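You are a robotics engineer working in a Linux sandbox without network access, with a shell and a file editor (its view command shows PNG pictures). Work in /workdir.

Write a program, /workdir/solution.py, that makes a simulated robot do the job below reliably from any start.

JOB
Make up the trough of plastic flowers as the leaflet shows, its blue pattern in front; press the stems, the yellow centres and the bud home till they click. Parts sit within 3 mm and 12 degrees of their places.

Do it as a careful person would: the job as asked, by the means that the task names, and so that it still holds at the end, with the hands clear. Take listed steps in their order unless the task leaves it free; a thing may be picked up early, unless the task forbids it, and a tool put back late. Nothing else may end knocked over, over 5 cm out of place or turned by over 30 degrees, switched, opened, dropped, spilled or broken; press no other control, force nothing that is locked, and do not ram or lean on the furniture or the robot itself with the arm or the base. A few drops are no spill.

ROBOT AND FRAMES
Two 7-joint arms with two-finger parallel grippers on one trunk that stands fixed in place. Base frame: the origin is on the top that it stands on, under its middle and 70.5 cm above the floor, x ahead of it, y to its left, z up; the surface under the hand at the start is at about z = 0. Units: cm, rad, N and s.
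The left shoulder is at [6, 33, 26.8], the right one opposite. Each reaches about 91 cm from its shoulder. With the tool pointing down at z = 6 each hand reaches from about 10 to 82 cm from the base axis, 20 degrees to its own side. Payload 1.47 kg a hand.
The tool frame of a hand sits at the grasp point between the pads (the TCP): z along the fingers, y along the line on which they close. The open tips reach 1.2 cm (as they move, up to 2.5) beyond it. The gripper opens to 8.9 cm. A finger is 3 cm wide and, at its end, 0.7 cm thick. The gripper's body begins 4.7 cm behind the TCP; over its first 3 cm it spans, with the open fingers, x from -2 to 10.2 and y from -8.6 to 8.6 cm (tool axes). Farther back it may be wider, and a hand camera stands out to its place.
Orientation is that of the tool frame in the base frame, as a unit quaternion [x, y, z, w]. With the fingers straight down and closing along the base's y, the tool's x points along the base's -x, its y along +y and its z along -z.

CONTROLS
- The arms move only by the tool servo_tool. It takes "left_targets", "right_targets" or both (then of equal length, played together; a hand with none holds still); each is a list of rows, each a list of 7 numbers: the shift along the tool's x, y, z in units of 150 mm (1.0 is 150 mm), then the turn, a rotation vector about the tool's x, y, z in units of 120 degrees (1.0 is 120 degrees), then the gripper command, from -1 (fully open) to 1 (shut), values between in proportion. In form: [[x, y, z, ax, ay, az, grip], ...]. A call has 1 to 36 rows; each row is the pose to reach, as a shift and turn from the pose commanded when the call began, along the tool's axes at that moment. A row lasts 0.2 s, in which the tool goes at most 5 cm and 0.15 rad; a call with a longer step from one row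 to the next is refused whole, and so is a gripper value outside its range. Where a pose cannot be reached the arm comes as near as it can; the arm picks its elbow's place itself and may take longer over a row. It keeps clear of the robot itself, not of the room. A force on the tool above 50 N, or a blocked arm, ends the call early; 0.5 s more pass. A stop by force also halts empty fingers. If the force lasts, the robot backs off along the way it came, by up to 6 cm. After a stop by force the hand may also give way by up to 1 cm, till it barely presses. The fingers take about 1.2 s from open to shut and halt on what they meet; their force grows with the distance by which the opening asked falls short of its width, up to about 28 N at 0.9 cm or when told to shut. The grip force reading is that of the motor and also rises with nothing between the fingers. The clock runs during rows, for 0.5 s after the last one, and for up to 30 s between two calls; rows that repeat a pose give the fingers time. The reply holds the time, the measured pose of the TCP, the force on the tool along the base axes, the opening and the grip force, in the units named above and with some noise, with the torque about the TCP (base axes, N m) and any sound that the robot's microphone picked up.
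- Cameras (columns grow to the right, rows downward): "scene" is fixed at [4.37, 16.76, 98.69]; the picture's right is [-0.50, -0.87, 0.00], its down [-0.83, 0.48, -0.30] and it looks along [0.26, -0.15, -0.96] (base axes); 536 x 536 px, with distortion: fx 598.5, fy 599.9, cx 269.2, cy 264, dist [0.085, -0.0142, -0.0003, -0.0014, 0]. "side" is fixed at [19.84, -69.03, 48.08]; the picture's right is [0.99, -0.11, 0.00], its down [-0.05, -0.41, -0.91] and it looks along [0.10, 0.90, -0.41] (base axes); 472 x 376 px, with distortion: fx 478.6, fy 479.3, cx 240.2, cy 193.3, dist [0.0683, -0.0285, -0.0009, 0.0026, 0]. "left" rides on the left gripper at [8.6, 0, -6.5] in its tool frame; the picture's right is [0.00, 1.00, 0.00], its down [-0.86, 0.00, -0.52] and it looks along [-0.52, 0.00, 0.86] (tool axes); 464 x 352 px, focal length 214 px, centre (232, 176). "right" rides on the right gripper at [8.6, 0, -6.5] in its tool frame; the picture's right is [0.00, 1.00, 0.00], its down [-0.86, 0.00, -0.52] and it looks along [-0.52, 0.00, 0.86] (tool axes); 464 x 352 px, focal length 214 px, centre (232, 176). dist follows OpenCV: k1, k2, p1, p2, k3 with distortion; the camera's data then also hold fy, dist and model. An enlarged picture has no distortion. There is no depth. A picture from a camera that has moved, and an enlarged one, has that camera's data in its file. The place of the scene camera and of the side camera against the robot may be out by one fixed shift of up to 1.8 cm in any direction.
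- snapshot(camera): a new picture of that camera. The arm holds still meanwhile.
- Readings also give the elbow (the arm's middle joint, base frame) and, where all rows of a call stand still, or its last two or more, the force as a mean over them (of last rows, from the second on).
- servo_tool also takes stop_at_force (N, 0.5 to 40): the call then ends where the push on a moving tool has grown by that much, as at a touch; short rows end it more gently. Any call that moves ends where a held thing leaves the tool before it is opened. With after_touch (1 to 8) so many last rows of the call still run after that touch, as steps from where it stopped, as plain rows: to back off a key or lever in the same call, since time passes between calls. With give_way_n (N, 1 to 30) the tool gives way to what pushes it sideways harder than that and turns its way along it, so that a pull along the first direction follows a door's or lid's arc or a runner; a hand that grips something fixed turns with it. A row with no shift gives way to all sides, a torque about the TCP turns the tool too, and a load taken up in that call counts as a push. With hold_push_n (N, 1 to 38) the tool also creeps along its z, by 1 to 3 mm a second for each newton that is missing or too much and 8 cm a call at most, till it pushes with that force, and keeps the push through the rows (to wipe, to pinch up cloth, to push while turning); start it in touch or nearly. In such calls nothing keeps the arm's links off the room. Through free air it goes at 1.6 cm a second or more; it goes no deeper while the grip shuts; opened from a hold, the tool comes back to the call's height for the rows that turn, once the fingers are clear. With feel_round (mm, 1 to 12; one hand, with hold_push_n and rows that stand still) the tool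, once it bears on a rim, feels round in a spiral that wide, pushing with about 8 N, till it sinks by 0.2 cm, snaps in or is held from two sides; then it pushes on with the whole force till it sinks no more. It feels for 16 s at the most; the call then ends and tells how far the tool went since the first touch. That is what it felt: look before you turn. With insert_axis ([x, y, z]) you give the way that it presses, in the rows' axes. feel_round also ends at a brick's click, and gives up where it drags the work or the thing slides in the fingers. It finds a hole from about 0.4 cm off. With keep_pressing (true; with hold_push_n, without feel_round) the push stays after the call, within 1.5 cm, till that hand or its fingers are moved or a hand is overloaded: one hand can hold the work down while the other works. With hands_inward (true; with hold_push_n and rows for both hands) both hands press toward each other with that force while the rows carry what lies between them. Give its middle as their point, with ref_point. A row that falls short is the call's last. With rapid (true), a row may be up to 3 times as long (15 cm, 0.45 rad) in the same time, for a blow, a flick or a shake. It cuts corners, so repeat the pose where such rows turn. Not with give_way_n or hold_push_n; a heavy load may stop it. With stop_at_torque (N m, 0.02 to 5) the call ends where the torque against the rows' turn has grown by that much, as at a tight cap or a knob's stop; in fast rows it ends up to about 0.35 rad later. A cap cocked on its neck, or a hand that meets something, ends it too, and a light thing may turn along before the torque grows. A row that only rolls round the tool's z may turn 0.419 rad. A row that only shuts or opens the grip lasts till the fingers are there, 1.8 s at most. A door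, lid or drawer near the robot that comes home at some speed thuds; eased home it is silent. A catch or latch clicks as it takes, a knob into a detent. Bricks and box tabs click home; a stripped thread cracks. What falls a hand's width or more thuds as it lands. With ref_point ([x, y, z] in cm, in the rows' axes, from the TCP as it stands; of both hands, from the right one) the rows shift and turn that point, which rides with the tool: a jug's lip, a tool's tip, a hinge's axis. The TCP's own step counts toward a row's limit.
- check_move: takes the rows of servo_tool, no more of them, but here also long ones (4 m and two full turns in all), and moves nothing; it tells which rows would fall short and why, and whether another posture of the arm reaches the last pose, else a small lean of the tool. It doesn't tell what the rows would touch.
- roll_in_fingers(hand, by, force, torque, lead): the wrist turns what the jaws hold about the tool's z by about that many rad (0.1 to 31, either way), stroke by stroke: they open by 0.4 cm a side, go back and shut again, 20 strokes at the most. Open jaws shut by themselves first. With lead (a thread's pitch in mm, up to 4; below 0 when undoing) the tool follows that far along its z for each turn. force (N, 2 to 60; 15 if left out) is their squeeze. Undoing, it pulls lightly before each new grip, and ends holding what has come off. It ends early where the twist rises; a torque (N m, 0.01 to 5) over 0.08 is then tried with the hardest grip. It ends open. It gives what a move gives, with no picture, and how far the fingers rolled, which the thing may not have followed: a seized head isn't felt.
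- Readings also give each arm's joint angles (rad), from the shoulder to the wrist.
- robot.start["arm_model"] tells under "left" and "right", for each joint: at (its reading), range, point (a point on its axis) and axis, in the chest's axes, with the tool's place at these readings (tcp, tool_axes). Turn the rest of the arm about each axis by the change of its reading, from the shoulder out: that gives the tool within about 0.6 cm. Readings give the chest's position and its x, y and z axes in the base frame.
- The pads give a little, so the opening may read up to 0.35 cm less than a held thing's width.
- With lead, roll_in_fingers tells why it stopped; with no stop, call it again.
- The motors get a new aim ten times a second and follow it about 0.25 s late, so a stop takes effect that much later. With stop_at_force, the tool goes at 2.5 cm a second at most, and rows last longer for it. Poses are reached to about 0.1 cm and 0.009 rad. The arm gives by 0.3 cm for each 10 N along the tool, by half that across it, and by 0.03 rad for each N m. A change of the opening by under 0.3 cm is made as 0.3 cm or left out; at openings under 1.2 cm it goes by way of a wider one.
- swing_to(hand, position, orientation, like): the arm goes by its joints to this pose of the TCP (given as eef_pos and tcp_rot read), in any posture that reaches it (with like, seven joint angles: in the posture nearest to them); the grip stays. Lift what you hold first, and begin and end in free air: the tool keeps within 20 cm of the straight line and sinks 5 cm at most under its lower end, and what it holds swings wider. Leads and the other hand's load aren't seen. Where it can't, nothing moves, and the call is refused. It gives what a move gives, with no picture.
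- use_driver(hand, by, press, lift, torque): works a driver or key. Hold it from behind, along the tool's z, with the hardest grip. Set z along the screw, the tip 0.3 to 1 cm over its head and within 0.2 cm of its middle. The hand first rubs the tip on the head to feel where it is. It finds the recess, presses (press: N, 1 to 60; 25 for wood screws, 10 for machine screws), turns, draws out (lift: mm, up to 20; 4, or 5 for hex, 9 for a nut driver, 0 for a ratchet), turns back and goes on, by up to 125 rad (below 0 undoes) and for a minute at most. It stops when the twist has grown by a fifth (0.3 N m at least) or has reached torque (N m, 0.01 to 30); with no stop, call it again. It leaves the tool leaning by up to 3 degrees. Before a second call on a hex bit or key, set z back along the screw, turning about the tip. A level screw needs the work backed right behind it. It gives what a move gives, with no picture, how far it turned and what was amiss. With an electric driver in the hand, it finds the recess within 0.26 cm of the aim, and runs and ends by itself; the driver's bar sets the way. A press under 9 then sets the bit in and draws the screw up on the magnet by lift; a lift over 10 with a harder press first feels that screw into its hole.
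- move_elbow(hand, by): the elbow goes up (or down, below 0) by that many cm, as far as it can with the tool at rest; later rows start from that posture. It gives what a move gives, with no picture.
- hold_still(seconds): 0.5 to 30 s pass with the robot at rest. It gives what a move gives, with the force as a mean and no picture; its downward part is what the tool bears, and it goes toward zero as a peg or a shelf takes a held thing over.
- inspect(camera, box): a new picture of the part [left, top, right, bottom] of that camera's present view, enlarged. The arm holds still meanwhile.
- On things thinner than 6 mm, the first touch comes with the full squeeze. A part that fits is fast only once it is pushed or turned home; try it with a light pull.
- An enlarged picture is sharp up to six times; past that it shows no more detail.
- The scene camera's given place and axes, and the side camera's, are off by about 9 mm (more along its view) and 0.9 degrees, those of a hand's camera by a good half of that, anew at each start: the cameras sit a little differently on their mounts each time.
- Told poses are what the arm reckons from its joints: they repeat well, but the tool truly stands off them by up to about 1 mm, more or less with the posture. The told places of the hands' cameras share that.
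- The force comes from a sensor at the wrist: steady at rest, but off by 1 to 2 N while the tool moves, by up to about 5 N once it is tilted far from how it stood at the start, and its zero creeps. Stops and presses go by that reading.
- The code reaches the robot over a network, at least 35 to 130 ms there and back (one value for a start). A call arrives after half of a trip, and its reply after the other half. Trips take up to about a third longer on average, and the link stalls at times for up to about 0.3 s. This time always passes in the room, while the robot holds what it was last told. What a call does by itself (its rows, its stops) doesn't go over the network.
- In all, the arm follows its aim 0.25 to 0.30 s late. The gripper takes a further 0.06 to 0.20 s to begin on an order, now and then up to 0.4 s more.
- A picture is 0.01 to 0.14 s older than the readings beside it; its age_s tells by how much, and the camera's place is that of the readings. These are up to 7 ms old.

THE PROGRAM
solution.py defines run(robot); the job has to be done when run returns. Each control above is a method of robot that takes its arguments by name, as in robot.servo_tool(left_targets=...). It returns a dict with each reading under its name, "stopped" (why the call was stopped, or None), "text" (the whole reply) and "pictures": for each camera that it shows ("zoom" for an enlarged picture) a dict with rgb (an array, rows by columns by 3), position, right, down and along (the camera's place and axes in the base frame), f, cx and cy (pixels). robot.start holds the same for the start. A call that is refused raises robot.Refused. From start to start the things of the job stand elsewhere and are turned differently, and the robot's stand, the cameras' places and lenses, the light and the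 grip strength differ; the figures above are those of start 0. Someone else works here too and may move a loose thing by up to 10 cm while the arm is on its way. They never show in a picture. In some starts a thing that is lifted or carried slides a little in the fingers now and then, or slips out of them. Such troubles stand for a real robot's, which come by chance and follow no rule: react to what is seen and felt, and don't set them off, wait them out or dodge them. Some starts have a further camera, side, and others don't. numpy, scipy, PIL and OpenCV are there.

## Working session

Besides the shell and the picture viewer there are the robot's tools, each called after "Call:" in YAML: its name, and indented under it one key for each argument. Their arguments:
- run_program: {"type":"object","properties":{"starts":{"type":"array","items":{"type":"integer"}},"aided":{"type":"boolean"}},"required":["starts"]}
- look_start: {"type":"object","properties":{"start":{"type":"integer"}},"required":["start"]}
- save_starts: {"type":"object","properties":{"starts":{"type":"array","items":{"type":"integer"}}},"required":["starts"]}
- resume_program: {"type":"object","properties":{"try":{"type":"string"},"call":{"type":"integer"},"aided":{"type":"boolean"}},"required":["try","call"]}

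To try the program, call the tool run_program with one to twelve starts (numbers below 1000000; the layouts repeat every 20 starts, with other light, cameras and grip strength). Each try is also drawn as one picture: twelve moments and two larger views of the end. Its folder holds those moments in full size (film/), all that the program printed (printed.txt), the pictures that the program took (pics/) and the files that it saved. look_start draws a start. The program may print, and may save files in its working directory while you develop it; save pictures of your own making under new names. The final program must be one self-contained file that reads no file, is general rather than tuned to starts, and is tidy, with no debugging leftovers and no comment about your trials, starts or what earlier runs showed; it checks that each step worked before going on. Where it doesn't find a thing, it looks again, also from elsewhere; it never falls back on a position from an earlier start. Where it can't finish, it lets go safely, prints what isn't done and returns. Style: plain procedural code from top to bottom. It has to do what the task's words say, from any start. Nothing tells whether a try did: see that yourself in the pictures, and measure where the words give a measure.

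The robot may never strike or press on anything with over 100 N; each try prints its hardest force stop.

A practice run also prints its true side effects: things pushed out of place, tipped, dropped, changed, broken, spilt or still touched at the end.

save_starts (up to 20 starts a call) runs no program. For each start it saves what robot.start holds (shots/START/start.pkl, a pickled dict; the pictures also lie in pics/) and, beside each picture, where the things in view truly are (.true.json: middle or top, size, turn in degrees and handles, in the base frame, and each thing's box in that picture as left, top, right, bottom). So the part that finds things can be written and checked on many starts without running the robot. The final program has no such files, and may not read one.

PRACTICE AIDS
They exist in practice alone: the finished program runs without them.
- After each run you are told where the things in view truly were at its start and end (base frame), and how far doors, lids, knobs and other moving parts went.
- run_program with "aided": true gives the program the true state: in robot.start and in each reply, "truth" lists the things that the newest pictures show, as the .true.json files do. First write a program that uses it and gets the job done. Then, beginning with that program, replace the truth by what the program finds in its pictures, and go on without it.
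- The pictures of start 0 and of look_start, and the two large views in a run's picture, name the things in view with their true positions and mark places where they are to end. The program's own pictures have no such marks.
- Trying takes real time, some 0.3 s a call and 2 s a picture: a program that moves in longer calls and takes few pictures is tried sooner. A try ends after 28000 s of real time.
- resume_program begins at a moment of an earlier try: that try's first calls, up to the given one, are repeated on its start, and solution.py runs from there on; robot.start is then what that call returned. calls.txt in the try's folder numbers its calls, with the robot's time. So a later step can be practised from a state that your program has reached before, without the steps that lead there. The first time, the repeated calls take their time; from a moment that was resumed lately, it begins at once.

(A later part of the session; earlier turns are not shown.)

```bash
cd /workdir && cat src/30_move.py
```

```text
# ---------------------------------------------------------------- clearance

BOARD_TOP = 0.8
# A zone is the pose of its middle and its half sizes. Those of the furniture are given from
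# the bench frame, which lies on the table under the trough's place on the board.
FURNITURE = [
    (frame([2.45, 46.75, 0]) @ turned('z', -9.4), (11, 16.8, 41.5)),   # trolley
    (frame([2.45, 46.75, 41]) @ turned('z', -9.4), (12.5, 18.8, 3.5)), # room over its top, which the forearm passes
    (frame([26.75, 52.5, 0]) @ turned('z', 4), (8.8, 20.3, 110)),      # shelves
    (frame([6, -45, 0]), (17, 15.5, 7.5)),                             # mallet and box
    (frame([38.5, -53.5, 0]), (21.5, 16.5, 30)),                       # cans and bottle
    (frame([30.1, 2, 11.1]) @ turned('y', 27), (5, 21.2, 15.5))]       # leaflet
BOARD = (frame([3, 0, 0]), (14.5, 27, BOARD_TOP))
TABLE = (frame([45, 15, -5]), (55, 105, 5))
POST = (frame([0.25, 0, 0]), (8.25, 6, 110))
# The fingers are to stay out of the cups on the stems, whose petals would catch on them.
LIDS = dict(small=lathe([(0.9, 1.8), (1.3, 1.8), (1.7, 1.8)])[0][0], large=lathe([(2.6, 2.45), (3.0, 2.45)], 48)[0][0])
FREE_AIR = 1.2
STIFF = 0.1


def on_bench(zones):
    return [(NOW['bench'] @ pose, half) for pose, half in zones]


def points_of(things):
    return np.vstack([carry(thing['pose'], SHAPES[thing['kind']]['cloud']) for thing in things] + [[0, 0, -99]])


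def all_but(*things):
    """The things that stand about, less these and less what a hand holds."""
    left_out = [*things, *(ARMS[hand]['load'] for hand in HANDS)]
    return [thing for thing in THINGS if not any(thing is other for other in left_out)]


def forget(thing):
    THINGS[:] = [other for other in THINGS if other is not thing]


def surroundings(hand, things, parked=False):
    """All that this hand's arm has to keep off: zones, points of things, the robot."""
    other = HANDS[hand == 'left']
    joints = ARMS[other]['park'] if parked else joints_now(other)
    balls = hand_balls(WIDEST)[::4]
    robot = [np.c_[arm_points(other, joints)[0], ARM_BALLS[:, 3] + 1.4],
             np.c_[carry(tool_at(other, joints), balls[:, :3]), balls[:, 3] + 2.8]]
    for x, y, z in (ARMS[h]['shoulder'] for h in HANDS):
        robot.append(chain([(x, y, 0), (x, y, 4), (x, y, 8)], 7.2) + chain([(x, y, 13), (x, y, z - 6)], 6.0))
    points = np.vstack([points_of(things), *(carry(thing['pose'], LIDS[thing['kind']]) for thing in things if thing['kind'] in LIDS and 'hole' in thing)])
    return dict(zones=[(inv(pose), half) for pose, half in on_bench(FURNITURE + [BOARD] + NOW['unknown']) + [TABLE, POST]],
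                things=cKDTree(points), sketch=cKDTree(thinned(points, 0.8)), robot=np.vstack(robot), others=len(robot[0]) + len(robot[1]),
                flowers=cKDTree(points_of([thing for thing in things if 'hole' in thing and thing['kind'] not in RODS])))


def room_at(points, radii, around, robot, enough=4.0):
    """Least gap between each set of balls and the surroundings, as far as it matters."""
    flat = points.reshape(-1, 3)
    reach = enough + radii.max()
    gap = around['sketch' if radii.min() > 4 else 'things'].query(flat, distance_upper_bound=reach)[0]
    robot = robot[np.linalg.norm(robot[:, :3] - np.clip(robot[:, :3], flat.min(0), flat.max(0)), axis=1) < reach + robot[:, 3]]
    gap = np.minimum(gap, (cdist(flat, robot[:, :3]) - robot[:, 3]).min(1, initial=99))
    for inward, half in around['zones']:
        beyond = np.maximum(abs(carry(inward, flat)) - half, 0)
        gap = np.minimum(gap, np.sqrt(np.einsum('ij,ij->i', beyond, beyond)))
    return np.minimum((gap.reshape(points.shape[:2]) - radii).min(1), enough)


def hand_room(poses, balls, around, enough=4.0):
    poses = np.asarray(poses)
    points = np.einsum('nij,kj->nki', poses[:, :3, :3], balls[:, :3]) + poses[:, None, :3, 3]
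    return room_at(points, balls[:, 3], around, around['robot'], enough)


def arm_room(hand, joints, around):
    """Least gap of the arm to its surroundings and to itself, for each row of joint angles."""
    points, far = arm_points(hand, joints), ARM_LINK >= 4
    robot = around['robot'] - np.outer(np.arange(len(around['robot'])) < around['others'], [0, 0, 0, 1.3])
    room = np.minimum(room_at(points[:, far], ARM_BALLS[far, 3], around, robot),
                      room_at(points[:, ~far], ARM_BALLS[~far, 3], around, robot[:around['others']]))
    origins, axes = links(hand, joints)
    ends = origins[:, 6, None] + np.einsum('nij,kj->nki', axes[:, 6], [[0, 0, -2], [0, 0, -9], [8.9, 0, -7], [-4.2, 0, -9]])
    ends, radii = np.concatenate([ends, points[:, far]], 1), np.r_[3, 4.5, 2.3, 2.6, ARM_BALLS[far, 3]]
    own = np.linalg.norm(ends[:, :, None] - points[:, None, ARM_LINK == 1], axis=3) - radii[:, None] - 7.0
    load = ARMS[hand]['load']
    if load is not None and load['kind'] in RODS:
        rod = carry(load['grasp'], np.linspace(-3, SHAPES[load['kind']]['height'], 6)[:, None] * UP)
        rod = origins[:, 6, None] + np.einsum('nij,kj->nki', axes[:, 6], rod)
        room = np.minimum(room, (np.linalg.norm(rod[:, :, None] - points[:, None], axis=3) - ARM_BALLS[:, 3] - 2).min((1, 2)))
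    return np.minimum(room, own.min((1, 2)))


def load_balls(thing, grasp):
    """Balls round a thing that is held; grasp is its pose in the tool frame."""
    cloud = thinned(SHAPES[thing['kind']]['cloud'], 0.7 + 0.8 * (thing['kind'] == 'trough'))
    return np.c_[carry(grasp, cloud), np.full(len(cloud), 0.1)]


def carried_balls(hand):
    """The hand with what it holds; a hanging stem gets room to slide down."""
    arm = ARMS[hand]
    balls = hand_balls(NOW['read'][hand + '_finger_gap'])
    if arm['load'] is None:
        return balls
    grasp = arm['load']['grasp']
    slid = [[*carry(grasp, -depth * UP), 0.5] for depth in range(1, 4 if arm['load']['kind'] in RODS and tilt(tool(hand) @ grasp) < 30 else 0)]
    return np.vstack([balls, load_balls(arm['load'], grasp), *slid])


def best_postures(hand, poses, around, first=None):
    """Postures for the first pose, best first, from which the arm can glide through all the poses; and their costs."""
    first = joints = postures(hand, poses[0], 120) if first is None else first
    usual = abs(first[:, 2]) + 0.6 * abs(first[:, 4]) + 0.15 * abs(first - joints_now(hand)).sum(1)
    cost = usual
    for k, pose in enumerate(poses):
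        if not len(first):
            break
        if k:
            joints = led(hand, joints, straight(poses[k - 1], pose, 6))[-1]
        nimble, room, slack = agility(hand, joints), arm_room(hand, joints, around), spare(joints, ARMS[hand]['range'])
        awkward = 6 * np.maximum(0.45 - slack, 0) + 6 * np.clip(-spare(joints, NATURAL), 0, 1)
        cost = np.maximum(cost, usual + awkward.sum(1) + 30 * np.maximum(0.22 - nimble, 0) + 1.5 * (4 - room))
        good = (nimble > STIFF) & (room > 0.5) & (slack.min(1) > 0.05)
        good &= np.linalg.norm(links(hand, joints)[0][:, 6] - pose[:3, 3], axis=1) < 0.6
        ranks = [n for n in np.argsort(cost) if good[n]][:80]
        first, joints, usual, cost = first[ranks], joints[ranks], usual[ranks], cost[ranks]
    return first, cost


def between(a, b):
    """Postures on the straight line from a to b, a small move of the tool apart."""
    return np.linspace(a, b, int(abs(b - a) @ [8, 8, 6, 6, 4, 4, 4] * 2.5) + 2)


def find_way(hand, goal, around, patience):
    """Postures that lead to the goal along straight, clear lines of the joints; two trees grow till they meet."""
    start, balls, chance = joints_now(hand), carried_balls(hand), NOW['chance']

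    def room(joints):
        origins, axes = links(hand, joints)
        poses = np.concatenate([axes[:, 6], origins[:, 6, :, None]], 2)
        return np.min([arm_room(hand, joints, around), hand_room(poses, balls, around), 14 * agility(hand, joints)], axis=0)

    ends = np.minimum(room(np.array([start, goal])) - 0.25, FREE_AIR)

    def clear(a, b, margin):
        for joints in (np.linspace(a, b, 7), between(a, b)):
            need = np.minimum(*(end + margin ** 2 * abs(joints - near).max(1) for end, near in zip(ends, (start, goal))))
            if (room(joints) < np.minimum(need, margin)).any():
                return False
        return True

    if clear(start, goal, 2.0):
        return [start, goal]
    trees = [[[start]], [[goal]]]
    for turn in range(patience):
        margin, side = 2.0 if turn < 250 else 1.1, turn % 2
        root = trees[side][0][0]
        if turn < 8:
            lifted = np.vstack([postures(hand, shifted(tool_at(hand, root), (5 + 3 * turn) * UP)), root])[:-1]
            aim = lifted[np.linalg.norm(lifted - root, axis=1).argmin()] if len(lifted) else root
        else:
            aim = root + (trees[1 - side][0][0] - root) * chance.uniform(0, 1, 7) ** 2 + chance.normal(0, chance.uniform(0.1, 0.7), 7)
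            aim = np.clip(aim, *(ARMS[hand]['range'] + [0.15, -0.15]).T)
        branch = min(trees[side], key=lambda way: np.linalg.norm(way[-1] - aim))
        stop = branch[-1] + (aim - branch[-1]) / max(1, np.linalg.norm(aim - branch[-1]) / chance.uniform(0.3, 1.5 + 2 * (turn < 8)))
        if not clear(branch[-1], stop, margin):
            continue
        trees[side].append([*branch, stop])
        for other in sorted(trees[1 - side], key=lambda way: np.linalg.norm(way[-1] - stop))[:3]:
            if clear(stop, other[-1], margin):
                way = [*branch, stop, *other[::-1]][::1 - 2 * side]
                short = [0]
                while short[-1] < len(way) - 1:
                    short.append(next(k for k in range(len(way) - 1, short[-1], -1) if k == short[-1] + 1 or clear(way[short[-1]], way[k], margin)))
                return [way[k] for k in short]
    return []


# ---------------------------------------------------------------- moves

def order(control, **arguments):
    """Call one of the robot's controls and keep its readings."""
    try:
        reply = getattr(NOW['robot'], control)(**arguments)
    except NOW['robot'].Refused as refusal:
        raise Trouble(f'{control} was refused: {refusal}') from None
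    if 'left_eef_pos' in reply:
        NOW['read'] = reply
    NOW['clicks'] += any(line.startswith('heard') and ('snap' in line or 'click' in line) for line in reply.get('text', '').splitlines())
    NOW['settled'] = control in ('hold_still', 'snapshot', 'inspect')
    return reply


def tool(hand):
    read = NOW['read']
    return frame(read[hand + '_eef_pos'], Rotation.from_quat(read[hand + '_tcp_rot']).as_matrix())


def joints_now(hand):
    return np.array(NOW['read'][hand + '_joint angles'], float)


def force(hand):
    return np.array(NOW['read'][hand + '_contact_force'], float)


def opening(hand):
    return NOW['read'][hand + '_finger_gap']


def gripping(hand):
    return opening(hand) > 0.35 and NOW['read'][hand + '_grasp_force'] > 2


def check_grip(hand):
    load = ARMS[hand]['load']
    if load is not None and not gripping(hand):
        ARMS[hand]['load'] = None
        forget(load)
        raise Lost(f"the {load['colour']} {load['kind']} is not in the fingers")


def rows_for(hand, steps):
    """The arguments that take the tool through these steps from its present pose."""
    grip = np.clip(1 - 2 * ARMS[hand]['gap'] / WIDEST, -1, 1)
    steps = np.array(steps)
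    turns = Rotation.from_matrix(steps[:, :3, :3]).as_rotvec(degrees=True)
    return {hand + '_targets': np.c_[steps[:, :3, 3] / 15, turns / 120, [grip] * len(steps)].tolist()}


def servo(hand, step, pace=3.0, rest=0, **options):
    """Move by a step given in the tool frame, at most pace cm a row, then rest some rows."""
    shift, turn = step[:3, 3], Rotation.from_matrix(step[:3, :3]).as_rotvec()
    count = int(np.clip(np.ceil(max(np.linalg.norm(shift) / pace, np.linalg.norm(turn) / 0.1)), 1, 36 - rest))
    steps = [nudged(np.eye(4), np.r_[shift, turn] * k / count) for k in [*range(1, count + 1), *[count] * rest]]
    return order('servo_tool', **rows_for(hand, steps), **options)


def slide(hand, by, **options):
    """Shift the tool by a vector given in the base frame."""
    return servo(hand, frame(tool(hand)[:3, :3].T @ by), **options)


def glide(hand, pose, **options):
    """Go straight to a pose nearby."""
    return servo(hand, inv(tool(hand)) @ pose, **options)


def set_gap(hand, gap):
    ARMS[hand]['gap'] = float(np.clip(gap, 0, WIDEST))
    return servo(hand, np.eye(4))


def lead_through(hand, poses):
    """Lead the tool through poses that lie close together, in as few rows as its speed allows; returns whether it got there."""
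    rows = []
    for pose, following in zip(poses, [*poses[1:], None]):
        if following is None or np.max(np.divide(apart(rows[-1] if rows else tool(hand), following), [3.5, 5.7])) > 1:
            rows.append(pose)
    for k in range(0, len(rows), 28):
        stopped = order('servo_tool', **rows_for(hand, inv(tool(hand)) @ rows[k:k + 28]))['stopped']
        check_grip(hand)
        if stopped:
            raise Trouble(f'the {hand} arm was stopped on its way')
        if np.dot(apart(tool(hand), rows[k:k + 28][-1]), [1, 0.2]) > 1:
            return False
    return True


def take_posture(hand, joints):
    """Swing the elbow round to a posture nearby; returns whether the arm stands so now."""
    pose = tool_at(hand, joints)
    order('swing_to', hand=hand, position=pose[:3, 3].tolist(), like=joints.tolist(),
          orientation=Rotation.from_matrix(pose[:3, :3]).as_quat().tolist())
    check_grip(hand)
    return np.linalg.norm(np.ptp(links(hand, [joints, joints_now(hand)])[0], axis=0), axis=1).max() < 4


def travel(hand, way, around, will_do):
    """Lead the tool along a way; returns whether it got to the end.

    The arm picks its own postures. If they will not do, it is brought back to those of the way
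    now and then; that cannot be done while its upper arm stands straight up.
    """
    legs = [between(a, b)[1:] for a, b in zip(way, way[1:])]
    while legs:
        planned = np.vstack(legs)
        poses = [tool_at(hand, joints) for joints in planned]
        own = led(hand, joints_now(hand), poses)[:, 0]
        astray = (spare(own, ARMS[hand]['range']).min(1) < 0.06) | (agility(hand, own) < np.minimum(0.7 * agility(hand, planned), 2 * STIFF))
        astray |= arm_room(hand, own, around) < np.minimum(arm_room(hand, planned, around) - 0.5, 1.5)
        if astray.any() or not will_do(own[-1]):
            astray |= (abs(own - planned).max(1) > 0.3) & (abs(planned[:, 1]) > 0.1)
        count = np.append(astray[:len(legs[0])], True).argmax()
        if not lead_through(hand, poses[:count]) or count < len(legs[0]) and not take_posture(hand, planned[count]):
            return False
        legs = [leg for leg in (legs[0][count + 1:], *legs[1:]) if len(leg)]
    return will_do(joints_now(hand)) or take_posture(hand, way[-1])


def swing(hand, goals, will_do):
    """Go through free air to the first of these postures that there is a way to, or to another that will do as well."""
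    around = surroundings(hand, all_but())
    for patience, goal in product((250, 600, 2000), goals[:32:8]):
        way = find_way(hand, goal, around, patience)
        if way and travel(hand, way, around, will_do):
            return
    raise Trouble(f'there is no free way for the {hand} arm')


def choose_parking():
    """Each arm waits to its own side; the left one turns as far from the bench as its shoulder has room for."""
    ARMS['right']['park'] = np.array([-0.4, -0.6, 0, 2.0, 0, 1.7, 0]) * ARMS['right']['signs']
    sweep = np.array([[turn, -0.2, 0, 1.3, 0, 2.0, 0] for turn in np.arange(2.85, 0.9, -0.2)]) * ARMS['left']['signs']
    ARMS['left']['park'] = sweep[np.minimum(arm_room('left', sweep, surroundings('left', [], parked=True)), 2).argmax()]


def is_parked(hand):
    return apart(tool(hand), tool_at(hand, ARMS[hand]['park']))[0] < 3


def park(hand):
    if not is_parked(hand):
        swing(hand, [ARMS[hand]['park']], lambda joints: abs(joints - ARMS[hand]['park']).max() < (0.15 if hand == 'left' else 0.6))


def in_reach(hand, poses):
    """Whether the robot says that it can glide through these poses."""
    return 'fall short' not in order('check_move', **rows_for(hand, inv(tool(hand)) @ poses))['text']


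def go_to(hand, poses, gap=None):
    """Go to the first pose, in a posture from which the arm can glide through the others; returns whether the robot agrees."""
    park(HANDS[hand == 'left'])
    around = surroundings(hand, all_but())
    if gap is not None:
        if hand_room([tool(hand)], hand_balls(gap), around)[0] < 1:
            slide(hand, 4 * UP, stop_at_force=8)
        set_gap(hand, gap)
    goals, costs = best_postures(hand, poses, around)
    if not len(goals):
        return False

    def cost(joints):
        return min([np.inf, *best_postures(hand, poses, around, joints[None])[1]])

    swing(hand, goals, lambda joints: cost(joints) < costs[0] + 1.5)
    return cost(joints_now(hand)) < np.inf and in_reach(hand, poses)


def can_glide(hand, poses, around, room=0.8):
    """Whether the hand, with what it holds, can go straight through these poses from where it is."""
    poses = [tool(hand), *poses]
    path = [pose for a, b in zip(poses, poses[1:]) for pose in straight(a, b, 1)]
    return (hand_room(path, carried_balls(hand), around, 1.5).min() >= room
            and len(best_postures(hand, poses, around, joints_now(hand)[None])[0]) > 0)
```

```bash
cd /workdir && cat src/60_plan.py src/58_places.py
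```

```text
# ---------------------------------------------------------------- choosing a hold

# Per kind: the height at which it is held; half the width and half the height of the patch
# that the pads are to cover there; the sides from which the hand grips it squarely; and how
# far above its seat it may be let go where the fingers have no room.
GRIPS = dict(short=(7.0, 0.5, 1.0, [0], 0), medium=(10.0, 0.5, 1.0, [0], 0), long=(13.0, 0.5, 1.0, [0], 0),
             bud=(16.7, 0.5, 0.5, [0], 1.5), leaf=(1.2, 1.25, 0.25, [0], 3.0), calyx=(1.0, 1.1, 0.25, [18, 54], 0.3),
             large=(1.9, 0.8, 0.5, [0, 30], 0.3), small=(1.55, 0.9, 0.35, [18, 54], 1.1), centre=(1.35, 0.4, 0.35, [0], 0.75),
             trough=(4.6, 1.0, 0.8, [0, 180], 0))
CLICKING = RODS + ('centre',)
IN_THE_CLEAR = 1.5
AIMING = 5.0   # from this height over its hole a stem is aimed
LET_GO = 0.45
HARDEST_PUSH = 37


def centred(kind, grasp):
    """The part's pose in the tool frame once the pads have shut on it, and its width between them."""
    cloud = carry(grasp, SHAPES[kind]['cloud'])
    between = cloud[(abs(cloud[:, 0]) < 1.5) & (abs(cloud[:, 2] - 0.45) < 2), 1]
    if not len(between):
        raise Trouble(f'the {kind} is not between the fingers')
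    return shifted(grasp, [0, -(between.max() + between.min()) / 2, 0]), np.ptp(between)


def hand_attitudes(kind, rough):
    """Spin, lean and roll of the hand against the part, and their cost. Rough ones only serve to shift a part."""
    square = GRIPS[kind][3]
    if not rough:
        return [(spin, lean, 0, abs(lean) / 30) for spin, lean in product(square, range(-90, 91, 15))]
    spins = [(spin + off, abs(off) / 6) for spin in square for off in ([0] if kind in CLICKING else [0, -12, 12])]
    spins += [(-24, 4), (24, 4), (90, 6), (75, 7), (105, 7)] * (kind == 'leaf')
    leans = [*range(-180, 180, 15), -22, -8, 8, 22] if kind not in CLICKING else range(-135, 136, 15)
    end_to_end = [(0, 0, 90, 3), (0, 0, -90, 3)] * (kind == 'centre')
    return end_to_end + [(spin, lean, roll, cost + abs(roll) / 5)
                         for (spin, cost), lean, roll in product(spins, leans, [0] if kind in CLICKING else [0, -15, 15])]


@cache
def body(kind):
    return cKDTree(SHAPES[kind]['cloud'])


def hold_at(kind, grasp, play, cost):
    """As a list of one or none: the part's pose in the tool frame, its width there and the opening that goes round it."""
    grasp, width = centred(kind, grasp)
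    balls = hand_balls(round(width + play, 1))
    if width + play < WIDEST and (body(kind).query(carry(inv(grasp), balls[:, :3]))[0] - balls[:, 3]).min() > 0.15:
        return [dict(kind=kind, grasp=grasp, width=width, open=width + play, cost=cost)]
    return []


@cache
def holds(kind, rough):
    """Ways to hold a part, best first."""
    (height, wide, high), found = GRIPS[kind][:3], []
    for spin, lean, roll, cost in hand_attitudes(kind, rough):
        pose = inv(downward(spin, lean, roll)) @ frame([0, 0, -height])
        width = centred(kind, shifted(pose, 1.5 * UP))[1]
        c, s = abs(np.cos(np.radians(lean))), abs(np.sin(np.radians(lean)))
        for (size, beyond, play), side in product(((1, 0.5, 1.2), (1, 0.05, 1.2), (0.7, 0.05, 0.9), (0.35, 0.05, 0.65)), (0, 1, -1)):
            across, along = size * (wide * c + high * s), size * (wide * s + high * c) + width / 4 * abs(np.sin(np.radians(2 * roll)))
            if not side or across <= 1.2 and (lean or abs(roll) == 90):
                found += hold_at(kind, shifted(pose, [side * (1.5 - across), 0, tip_reach(width) - along - beyond]), play,
                                 cost + 8 * (1 - size) + 0.4 * abs(side) + 0.6 * (beyond < 0.1))
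    return sorted(found, key=lambda hold: hold['cost'])


def pinches(thing):
    """Holds on whatever sticks up of a part that lies badly, best first. The pads have to meet it about face to face."""
    kind, found = thing['kind'], []
    for yaw, lean, depth in product(range(0, 360, 15), (0, -20, 20, -40, 40), (1.6, 1.2, 0.9, 0.6)):
        pose = inv(downward(yaw, lean)) @ thing['pose']
        cloud = carry(pose, SHAPES[kind]['cloud'])
        tip = cloud[:, 2].min() + depth
        bit = cloud[cloud[:, 2] < tip]
        one, two = (bit[side * bit[:, 1] > (side * bit[:, 1]).max() - 0.08] for side in (1, -1))
        skew = cdist(one[:, ::2], two[:, ::2]).min() / np.ptp(bit[:, 1])
        wedge = np.ptp(cloud[cloud[:, 2] < tip + 0.3, 1]) - np.ptp(bit[:, 1])
        for side in (0, 0.9, -0.9) if skew < 0.35 and wedge < 0.2 else ():
            by = [side - (one[:, 0].mean() + two[:, 0].mean()) / 2, 0, tip_reach(np.ptp(bit[:, 1])) - tip]
            found += hold_at(kind, shifted(pose, by), 0.8, 10 * skew + 20 * wedge + 4 * (1.6 - depth) + abs(side) + abs(lean) / 30)
    yield from sorted(found, key=lambda hold: hold['cost'])


def stances(hold, poses, costs, gap, around, more=()):
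    """The tool poses that go with these poses of the part and leave room for the hand and more balls; cheapest first, with their costs."""
    tools = np.array(poses) @ inv(hold['grasp'])
    keep = (tools[:, 2, 2] < 0.1) & (abs(tools[:, 2, 1]) < 0.45)
    if not keep.any():
        return []
    shut = hand_balls(round(hold['width'] - 0.3, 1))
    room = hand_room(tools[keep], np.vstack([hand_balls(round(gap, 1)), shut[shut[:, 2] > 1.5], *more]), around, 0.8)
    costs = (costs + 3 * abs(tools[:, 2, 1]))[keep] + 5 * (0.8 - room) ** 2
    return [(costs[k], tools[keep][k]) for k in np.argsort(costs) if room[k] > 0.1]


@cache
def twin_turns(kind):
    """The turns about its bore that leave a part looking the same."""
    return np.array([turned('z', spin) for spin in range(0, 360, SHAPES[kind]['period'])])


def taking_stances(hold, pose, around):
    return stances(hold, pose @ twin_turns(hold['kind']), 0, hold['open'], around)


def seating_stances(hold, goal, around, drop):
    """Stances at which the part is in its seat, or at most drop above it. The camera must see a stem's hole on the way down."""
    found, poses, sight = [], goal @ twin_turns(hold['kind']), ()
    if hold['kind'] in RODS:
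        lens, hole = LENS[:3, 3] + (FOOT_DEPTH + AIMING) * hold['grasp'][:3, 2], carry(hold['grasp'], FOOT_DEPTH * UP)
        sight = chain([lens, hole + 2.5 * unit(lens - hole)], 0.7)
    for rise in np.linspace(0, drop, 7 if drop else 1):
        found += stances(hold, frame(rise * UP) @ poses, 3 * rise / (drop + 0.3), hold['width'] + LET_GO, around, sight)
    return sorted(found, key=lambda stance: stance[0])


def free_spots(thing):
    """A few level places with room all round, where a part can be put down and taken anew."""
    size = SHAPES[thing['kind']]['radius']
    grid = carry(NOW['bench'], level_grid((1, 0), (13, 24), 1, 0).reshape(-1, 3))
    rim = ground(grid[:, None] + (size + 1) * np.array([[1, 0, 0], [-1, 0, 0], [0, 1, 0], [0, -1, 0]]))
    grid[:, 2] = rim[:, 0]
    around = surroundings('left', all_but(thing) + still_to_come(), parked=True)
    flat = cKDTree(points_of(all_but(thing))[:-1, :2]).query(grid[:, :2])[0] - size
    overhead = room_at(grid[:, None] + 14 * UP, np.zeros(1), around, around['robot'][around['others']:], 13)
    score = np.where((np.ptp(rim, axis=1) < 0.1) & (flat > 0.5), np.minimum(flat, 4) + overhead / 2, -99)
    spots = []
    while len(spots) < 4 and score.max() > -99:
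        spots.append(grid[score.argmax()])
        score[np.linalg.norm(grid - spots[-1], axis=1) < 9] = -99
    return spots


def resting_stances(hold, spots, around):
    """Stances at which the part touches down on one of the spots, as nearly upright as the hold allows."""
    kind, form = hold['kind'], SHAPES[hold['kind']]
    hinge = unit(hold['grasp'][int(abs(hold['grasp'][1, 2]) < 0.7), :3] * [1, 1, 0])
    ways = [(frame(axes=Rotation.from_rotvec(np.radians(slope) * hinge).as_matrix()), abs(slope) / 4 if kind != 'centre' else abs(slope) ** 2 / 270)
            for slope in range(-90, 91, 15) if abs(slope) == 90 or kind not in RODS and (kind != 'centre' or abs(slope) <= 30)]
    if kind not in RODS:
        ways.append((downward(0) @ frame(axes=hold['grasp'][:3, :3]), 30))
    poses, costs = [], []
    for pose, cost in ways:
        if (pose @ inv(hold['grasp']))[2, 2] < -0.45:
            pose = pose @ frame(-form['middle'])
            pose = shifted(pose, -carry(pose, form['points'])[:, 2].min() * UP)
            poses += [frame(spot) @ turn @ pose for spot in spots for turn in twin_turns('centre')[::2]]
            costs += [cost] * (len(poses) - len(costs))
    for rise in (0, 0.3, 0.6) if poses else ():
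        found = stances(hold, frame(rise * UP) @ poses, np.array(costs) + 6 * rise, hold['open'], around)
        if found:
            return found
    return []


def way_out(pose, balls, load, around, aslant):
    """Poses by which the hand gets from this one into the clear, with its load or leaving it behind; none if it cannot.

    A loose part may be drawn out aslant, and is lifted past what is on the stems only when all else has failed.
    """
    left_behind = cKDTree(carry(pose, load[:, :3]))

    def rooms(shifts):
        poses = pose + np.array([frame(by) - np.eye(4) for by in shifts])
        past = (left_behind.query(carry(pose, balls[:, :3]) + shifts[:, None], distance_upper_bound=6)[0] - balls[:, 3]).min(1)
        own, carried = hand_room(poses, balls, around, 1.6), hand_room(poses, load, around, 1.6)
        return np.where(past > -0.05, own, -1), carried, np.min([own, carried, past], axis=0) >= IN_THE_CLEAR

    rises = np.r_[0, 0.5, 1:26]
    for count in (10, len(rises)):
        own, carried, free = rooms(rises[:count, None] * UP)
        if free.any():
            break
    if aslant and NOW['whim'] < 4:
        lifted = carry(pose, load[:, :3]) + rises[:count, None, None] * UP
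        own = np.minimum(own, around['flowers'].query(lifted, distance_upper_bound=1)[0].min(1) - 0.1)
    tight, k = np.minimum.accumulate(np.r_[9, own[1:]]), free.argmax()
    best = (tight[k], [shifted(pose, rises[k] * UP)]) if k and tight[k] > 0.1 else (0.1, [])
    knees = [k for k in (1, 2, 4, 7) if aslant and tight[k] > best[0] + 0.05]
    if not knees or best[1] and best[0] > np.clip(own[0] - 0.1, 0.1, 0.4):
        return best[1]
    slants = unit(np.array([(x, y, 1) for x, y in product((0, -0.3, 0.3, -0.7, 0.7, -1.6, 1.6), repeat=2)]))
    paths = np.array([rises[k] * UP + np.arange(15)[:, None] * slant for k in knees for slant in slants])
    limits = np.minimum(np.repeat(tight[knees], len(slants)), 0.6)
    steep = 0.1 * np.tile(slants[:, 2] - 1, len(knees))
    hopes = np.minimum(np.min(rooms(paths[:, [1, 3, 7]].reshape(-1, 3))[:2], axis=0).reshape(-1, 3).min(1), limits) + steep
    for n in np.argsort(-hopes)[:6]:
        aside, loaded, free = rooms(paths[n, 1:])
        k = free.argmax() + 1
        worst = min(limits[n], aside[:k].min(), loaded[:k].min()) + steep[n]
        if free.any() and worst > best[0]:
            best = worst, [shifted(pose, paths[n, 0]), shifted(pose, paths[n, k])]
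    return best[1]


def roughly(hand, pose):
    return hand, *np.round(pose[:3, :3] * 8).astype(int).ravel(), *np.round(pose[:3, 3] / 3).astype(int)


def best_stance(hand, hold, options, around, known, limit=np.inf, aslant=False):
    """Of these stances the one that suits the arm best: its cost, and the poses from it out into the clear."""
    best = (limit, [])
    for cost, pose in options:
        if cost + 1 >= best[0]:
            break
        key = roughly(hand, pose)
        if key not in known:
            known[key] = min([99, *best_postures(hand, [shifted(pose, 5 * UP), pose], around)[1]])
            known[key] += NOW['shunned'][key] + NOW['chance'].uniform(0, NOW['whim'])
        if cost + known[key] < min(best[0] - 0.5, 99):
            way = way_out(pose, hand_balls(round(hold['width'] + LET_GO, 1)), load_balls(hold, hold['grasp']), around, aslant)
            if way and len(best_postures(hand, [*way[::-1], pose], around)[0]):
                best = cost + known[key], [pose, *way]
            else:
                known[key] += 4 if known[key] < 12 else 99
    return best


def plan_move(thing, goal, choice, others, near=None):
    """The best hand, hold of this choice and way in by which the thing can be brought to the goal; with no goal, to a free spot."""
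    arounds = {hand: surroundings(hand, others, parked=True) for hand in HANDS}
    around = dict(arounds['left'], robot=arounds['left']['robot'][arounds['left']['others']:])
    spots = free_spots(thing) if goal is None else None
    best, known = None, {}
    limit = np.inf
    for hold in choice:
        if hold['cost'] + 4 >= limit:
            break
        takes = taking_stances(hold, thing['pose'], around)
        if near:
            takes = sorted(((cost + min(apart(pose, tool(near))[1] / 10, 4), pose) for cost, pose in takes), key=lambda stance: stance[0])
        puts = None
        for hand in HANDS:
            base = hold['cost'] + (4 if near else 1) * is_parked(hand)
            first, way = best_stance(hand, hold, takes, arounds[hand], known, limit - base - 1.5, aslant=True)
            if not way:
                continue
            if puts is None:
                puts = resting_stances(hold, spots, around) if goal is None else seating_stances(hold, goal, around, GRIPS[hold['kind']][4])
            second, put = best_stance(hand, hold, puts, arounds[hand], known, limit - base - first)
            if put:
                limit = base + first + second
                best = dict(thing=thing, cost=limit + 15 * (goal is None), hand=hand, hold=hold, way=way, put=put, direct=goal is not None)
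    return best


def choose_plan(thing, goal, near=None, others=None):
    """Straight to the goal where there is one and that can be done; else to a free spot, by a pinch if need be.

    To a free spot goes, too, a centre that lies on its side, and a part that is taken from among the flowers.
    """
    kind = thing['kind']
    direct = [(goal, holds(kind, False))] * (goal is not None)
    staged = [(None, holds(kind, rough)) for rough in (False, kind != 'trough')] + [(None, pinches(thing))] * (not others and kind not in RODS)
    roundabout = kind == 'centre' and tilt(thing['pose']) > 30 or kind not in RODS and in_trough(thing)
    for target, choice in direct if kind == 'trough' else staged + direct if roundabout else direct + staged:
        plan = plan_move(thing, target, choice, others or all_but(thing), near)
        if plan:
            return plan
    return None


# ---------------------------------------------------------------- the parts' places

def the_trough():
    return next(thing for thing in THINGS if thing['kind'] == 'trough')


def seated(hole=None):
    """What has been put in or over this hole, from the stem up; or over any hole."""
    return sorted((thing for thing in THINGS if 'hole' in thing and hole in (None, thing['hole'])), key=lambda thing: thing['pose'][2, 3])


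def in_place(kind, hole):
    return next((thing for thing in seated(hole) if thing['kind'] == kind), None)


def loose_parts():
    return [thing for thing in all_but() if 'hole' not in thing and thing['kind'] not in TOPS]


def in_trough(thing):
    return (abs(carry(inv(the_trough()['pose']), middle_of(thing))[:2]) < np.add(TOPS['trough'][:2], 0.5)).all()


def doubt_flowers():
    """Something may have brushed the flowers: the top part of each is to be looked at again, unless it has clicked home."""
    for hole in range(len(BLOOMS)):
        for thing in seated(hole)[-1:]:
            thing['done'] = thing['home']


def seat(kind, hole):
    """The pose in which a part is to end, and how far above that it first meets its hole or pin."""
    trough = the_trough()['pose']
    stem = trough @ frame(HOLES[hole] - FOOT_DEPTH * UP)
    if kind in RODS:
        return stem, FOOT_DEPTH
    stem = seated(hole)[0]['pose'] if seated(hole) else stem
    length = SHAPES[RODS[hole]]['height']
    height = COLLAR if kind == 'leaf' else length - PIN + STACK[kind]
    return frame(carry(stem, height * UP)) @ turned('z', heading(trough) + 60 * (kind == 'leaf')), length - height


def on_stem(kind, colour, hole, views, others, rises, spins):
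    """Fit a part over this hole, starting from these heights above its seat and these turns; returns the best pose and its share."""
    goal = seat(kind, hole)[0]
    return max((fit(SHAPES[kind], colour, frame(rise * UP) @ goal @ turned('z', spin), views, others, doubt=(0.12, 0.12, 0.2, 2, 2, 15),
                    reaches=NEAR, any_edge=True) for rise, spin in product(rises, spins)), key=lambda result: result[1])


def still_to_come(lines=LEAFLET):
    """The parts of these lines that are not in the trough yet, as they will stand there."""
    return [dict(kind=kind, colour=colour, pose=seat(kind, hole)[0]) for kind, colour, hole in lines if not in_place(kind, hole)]
```

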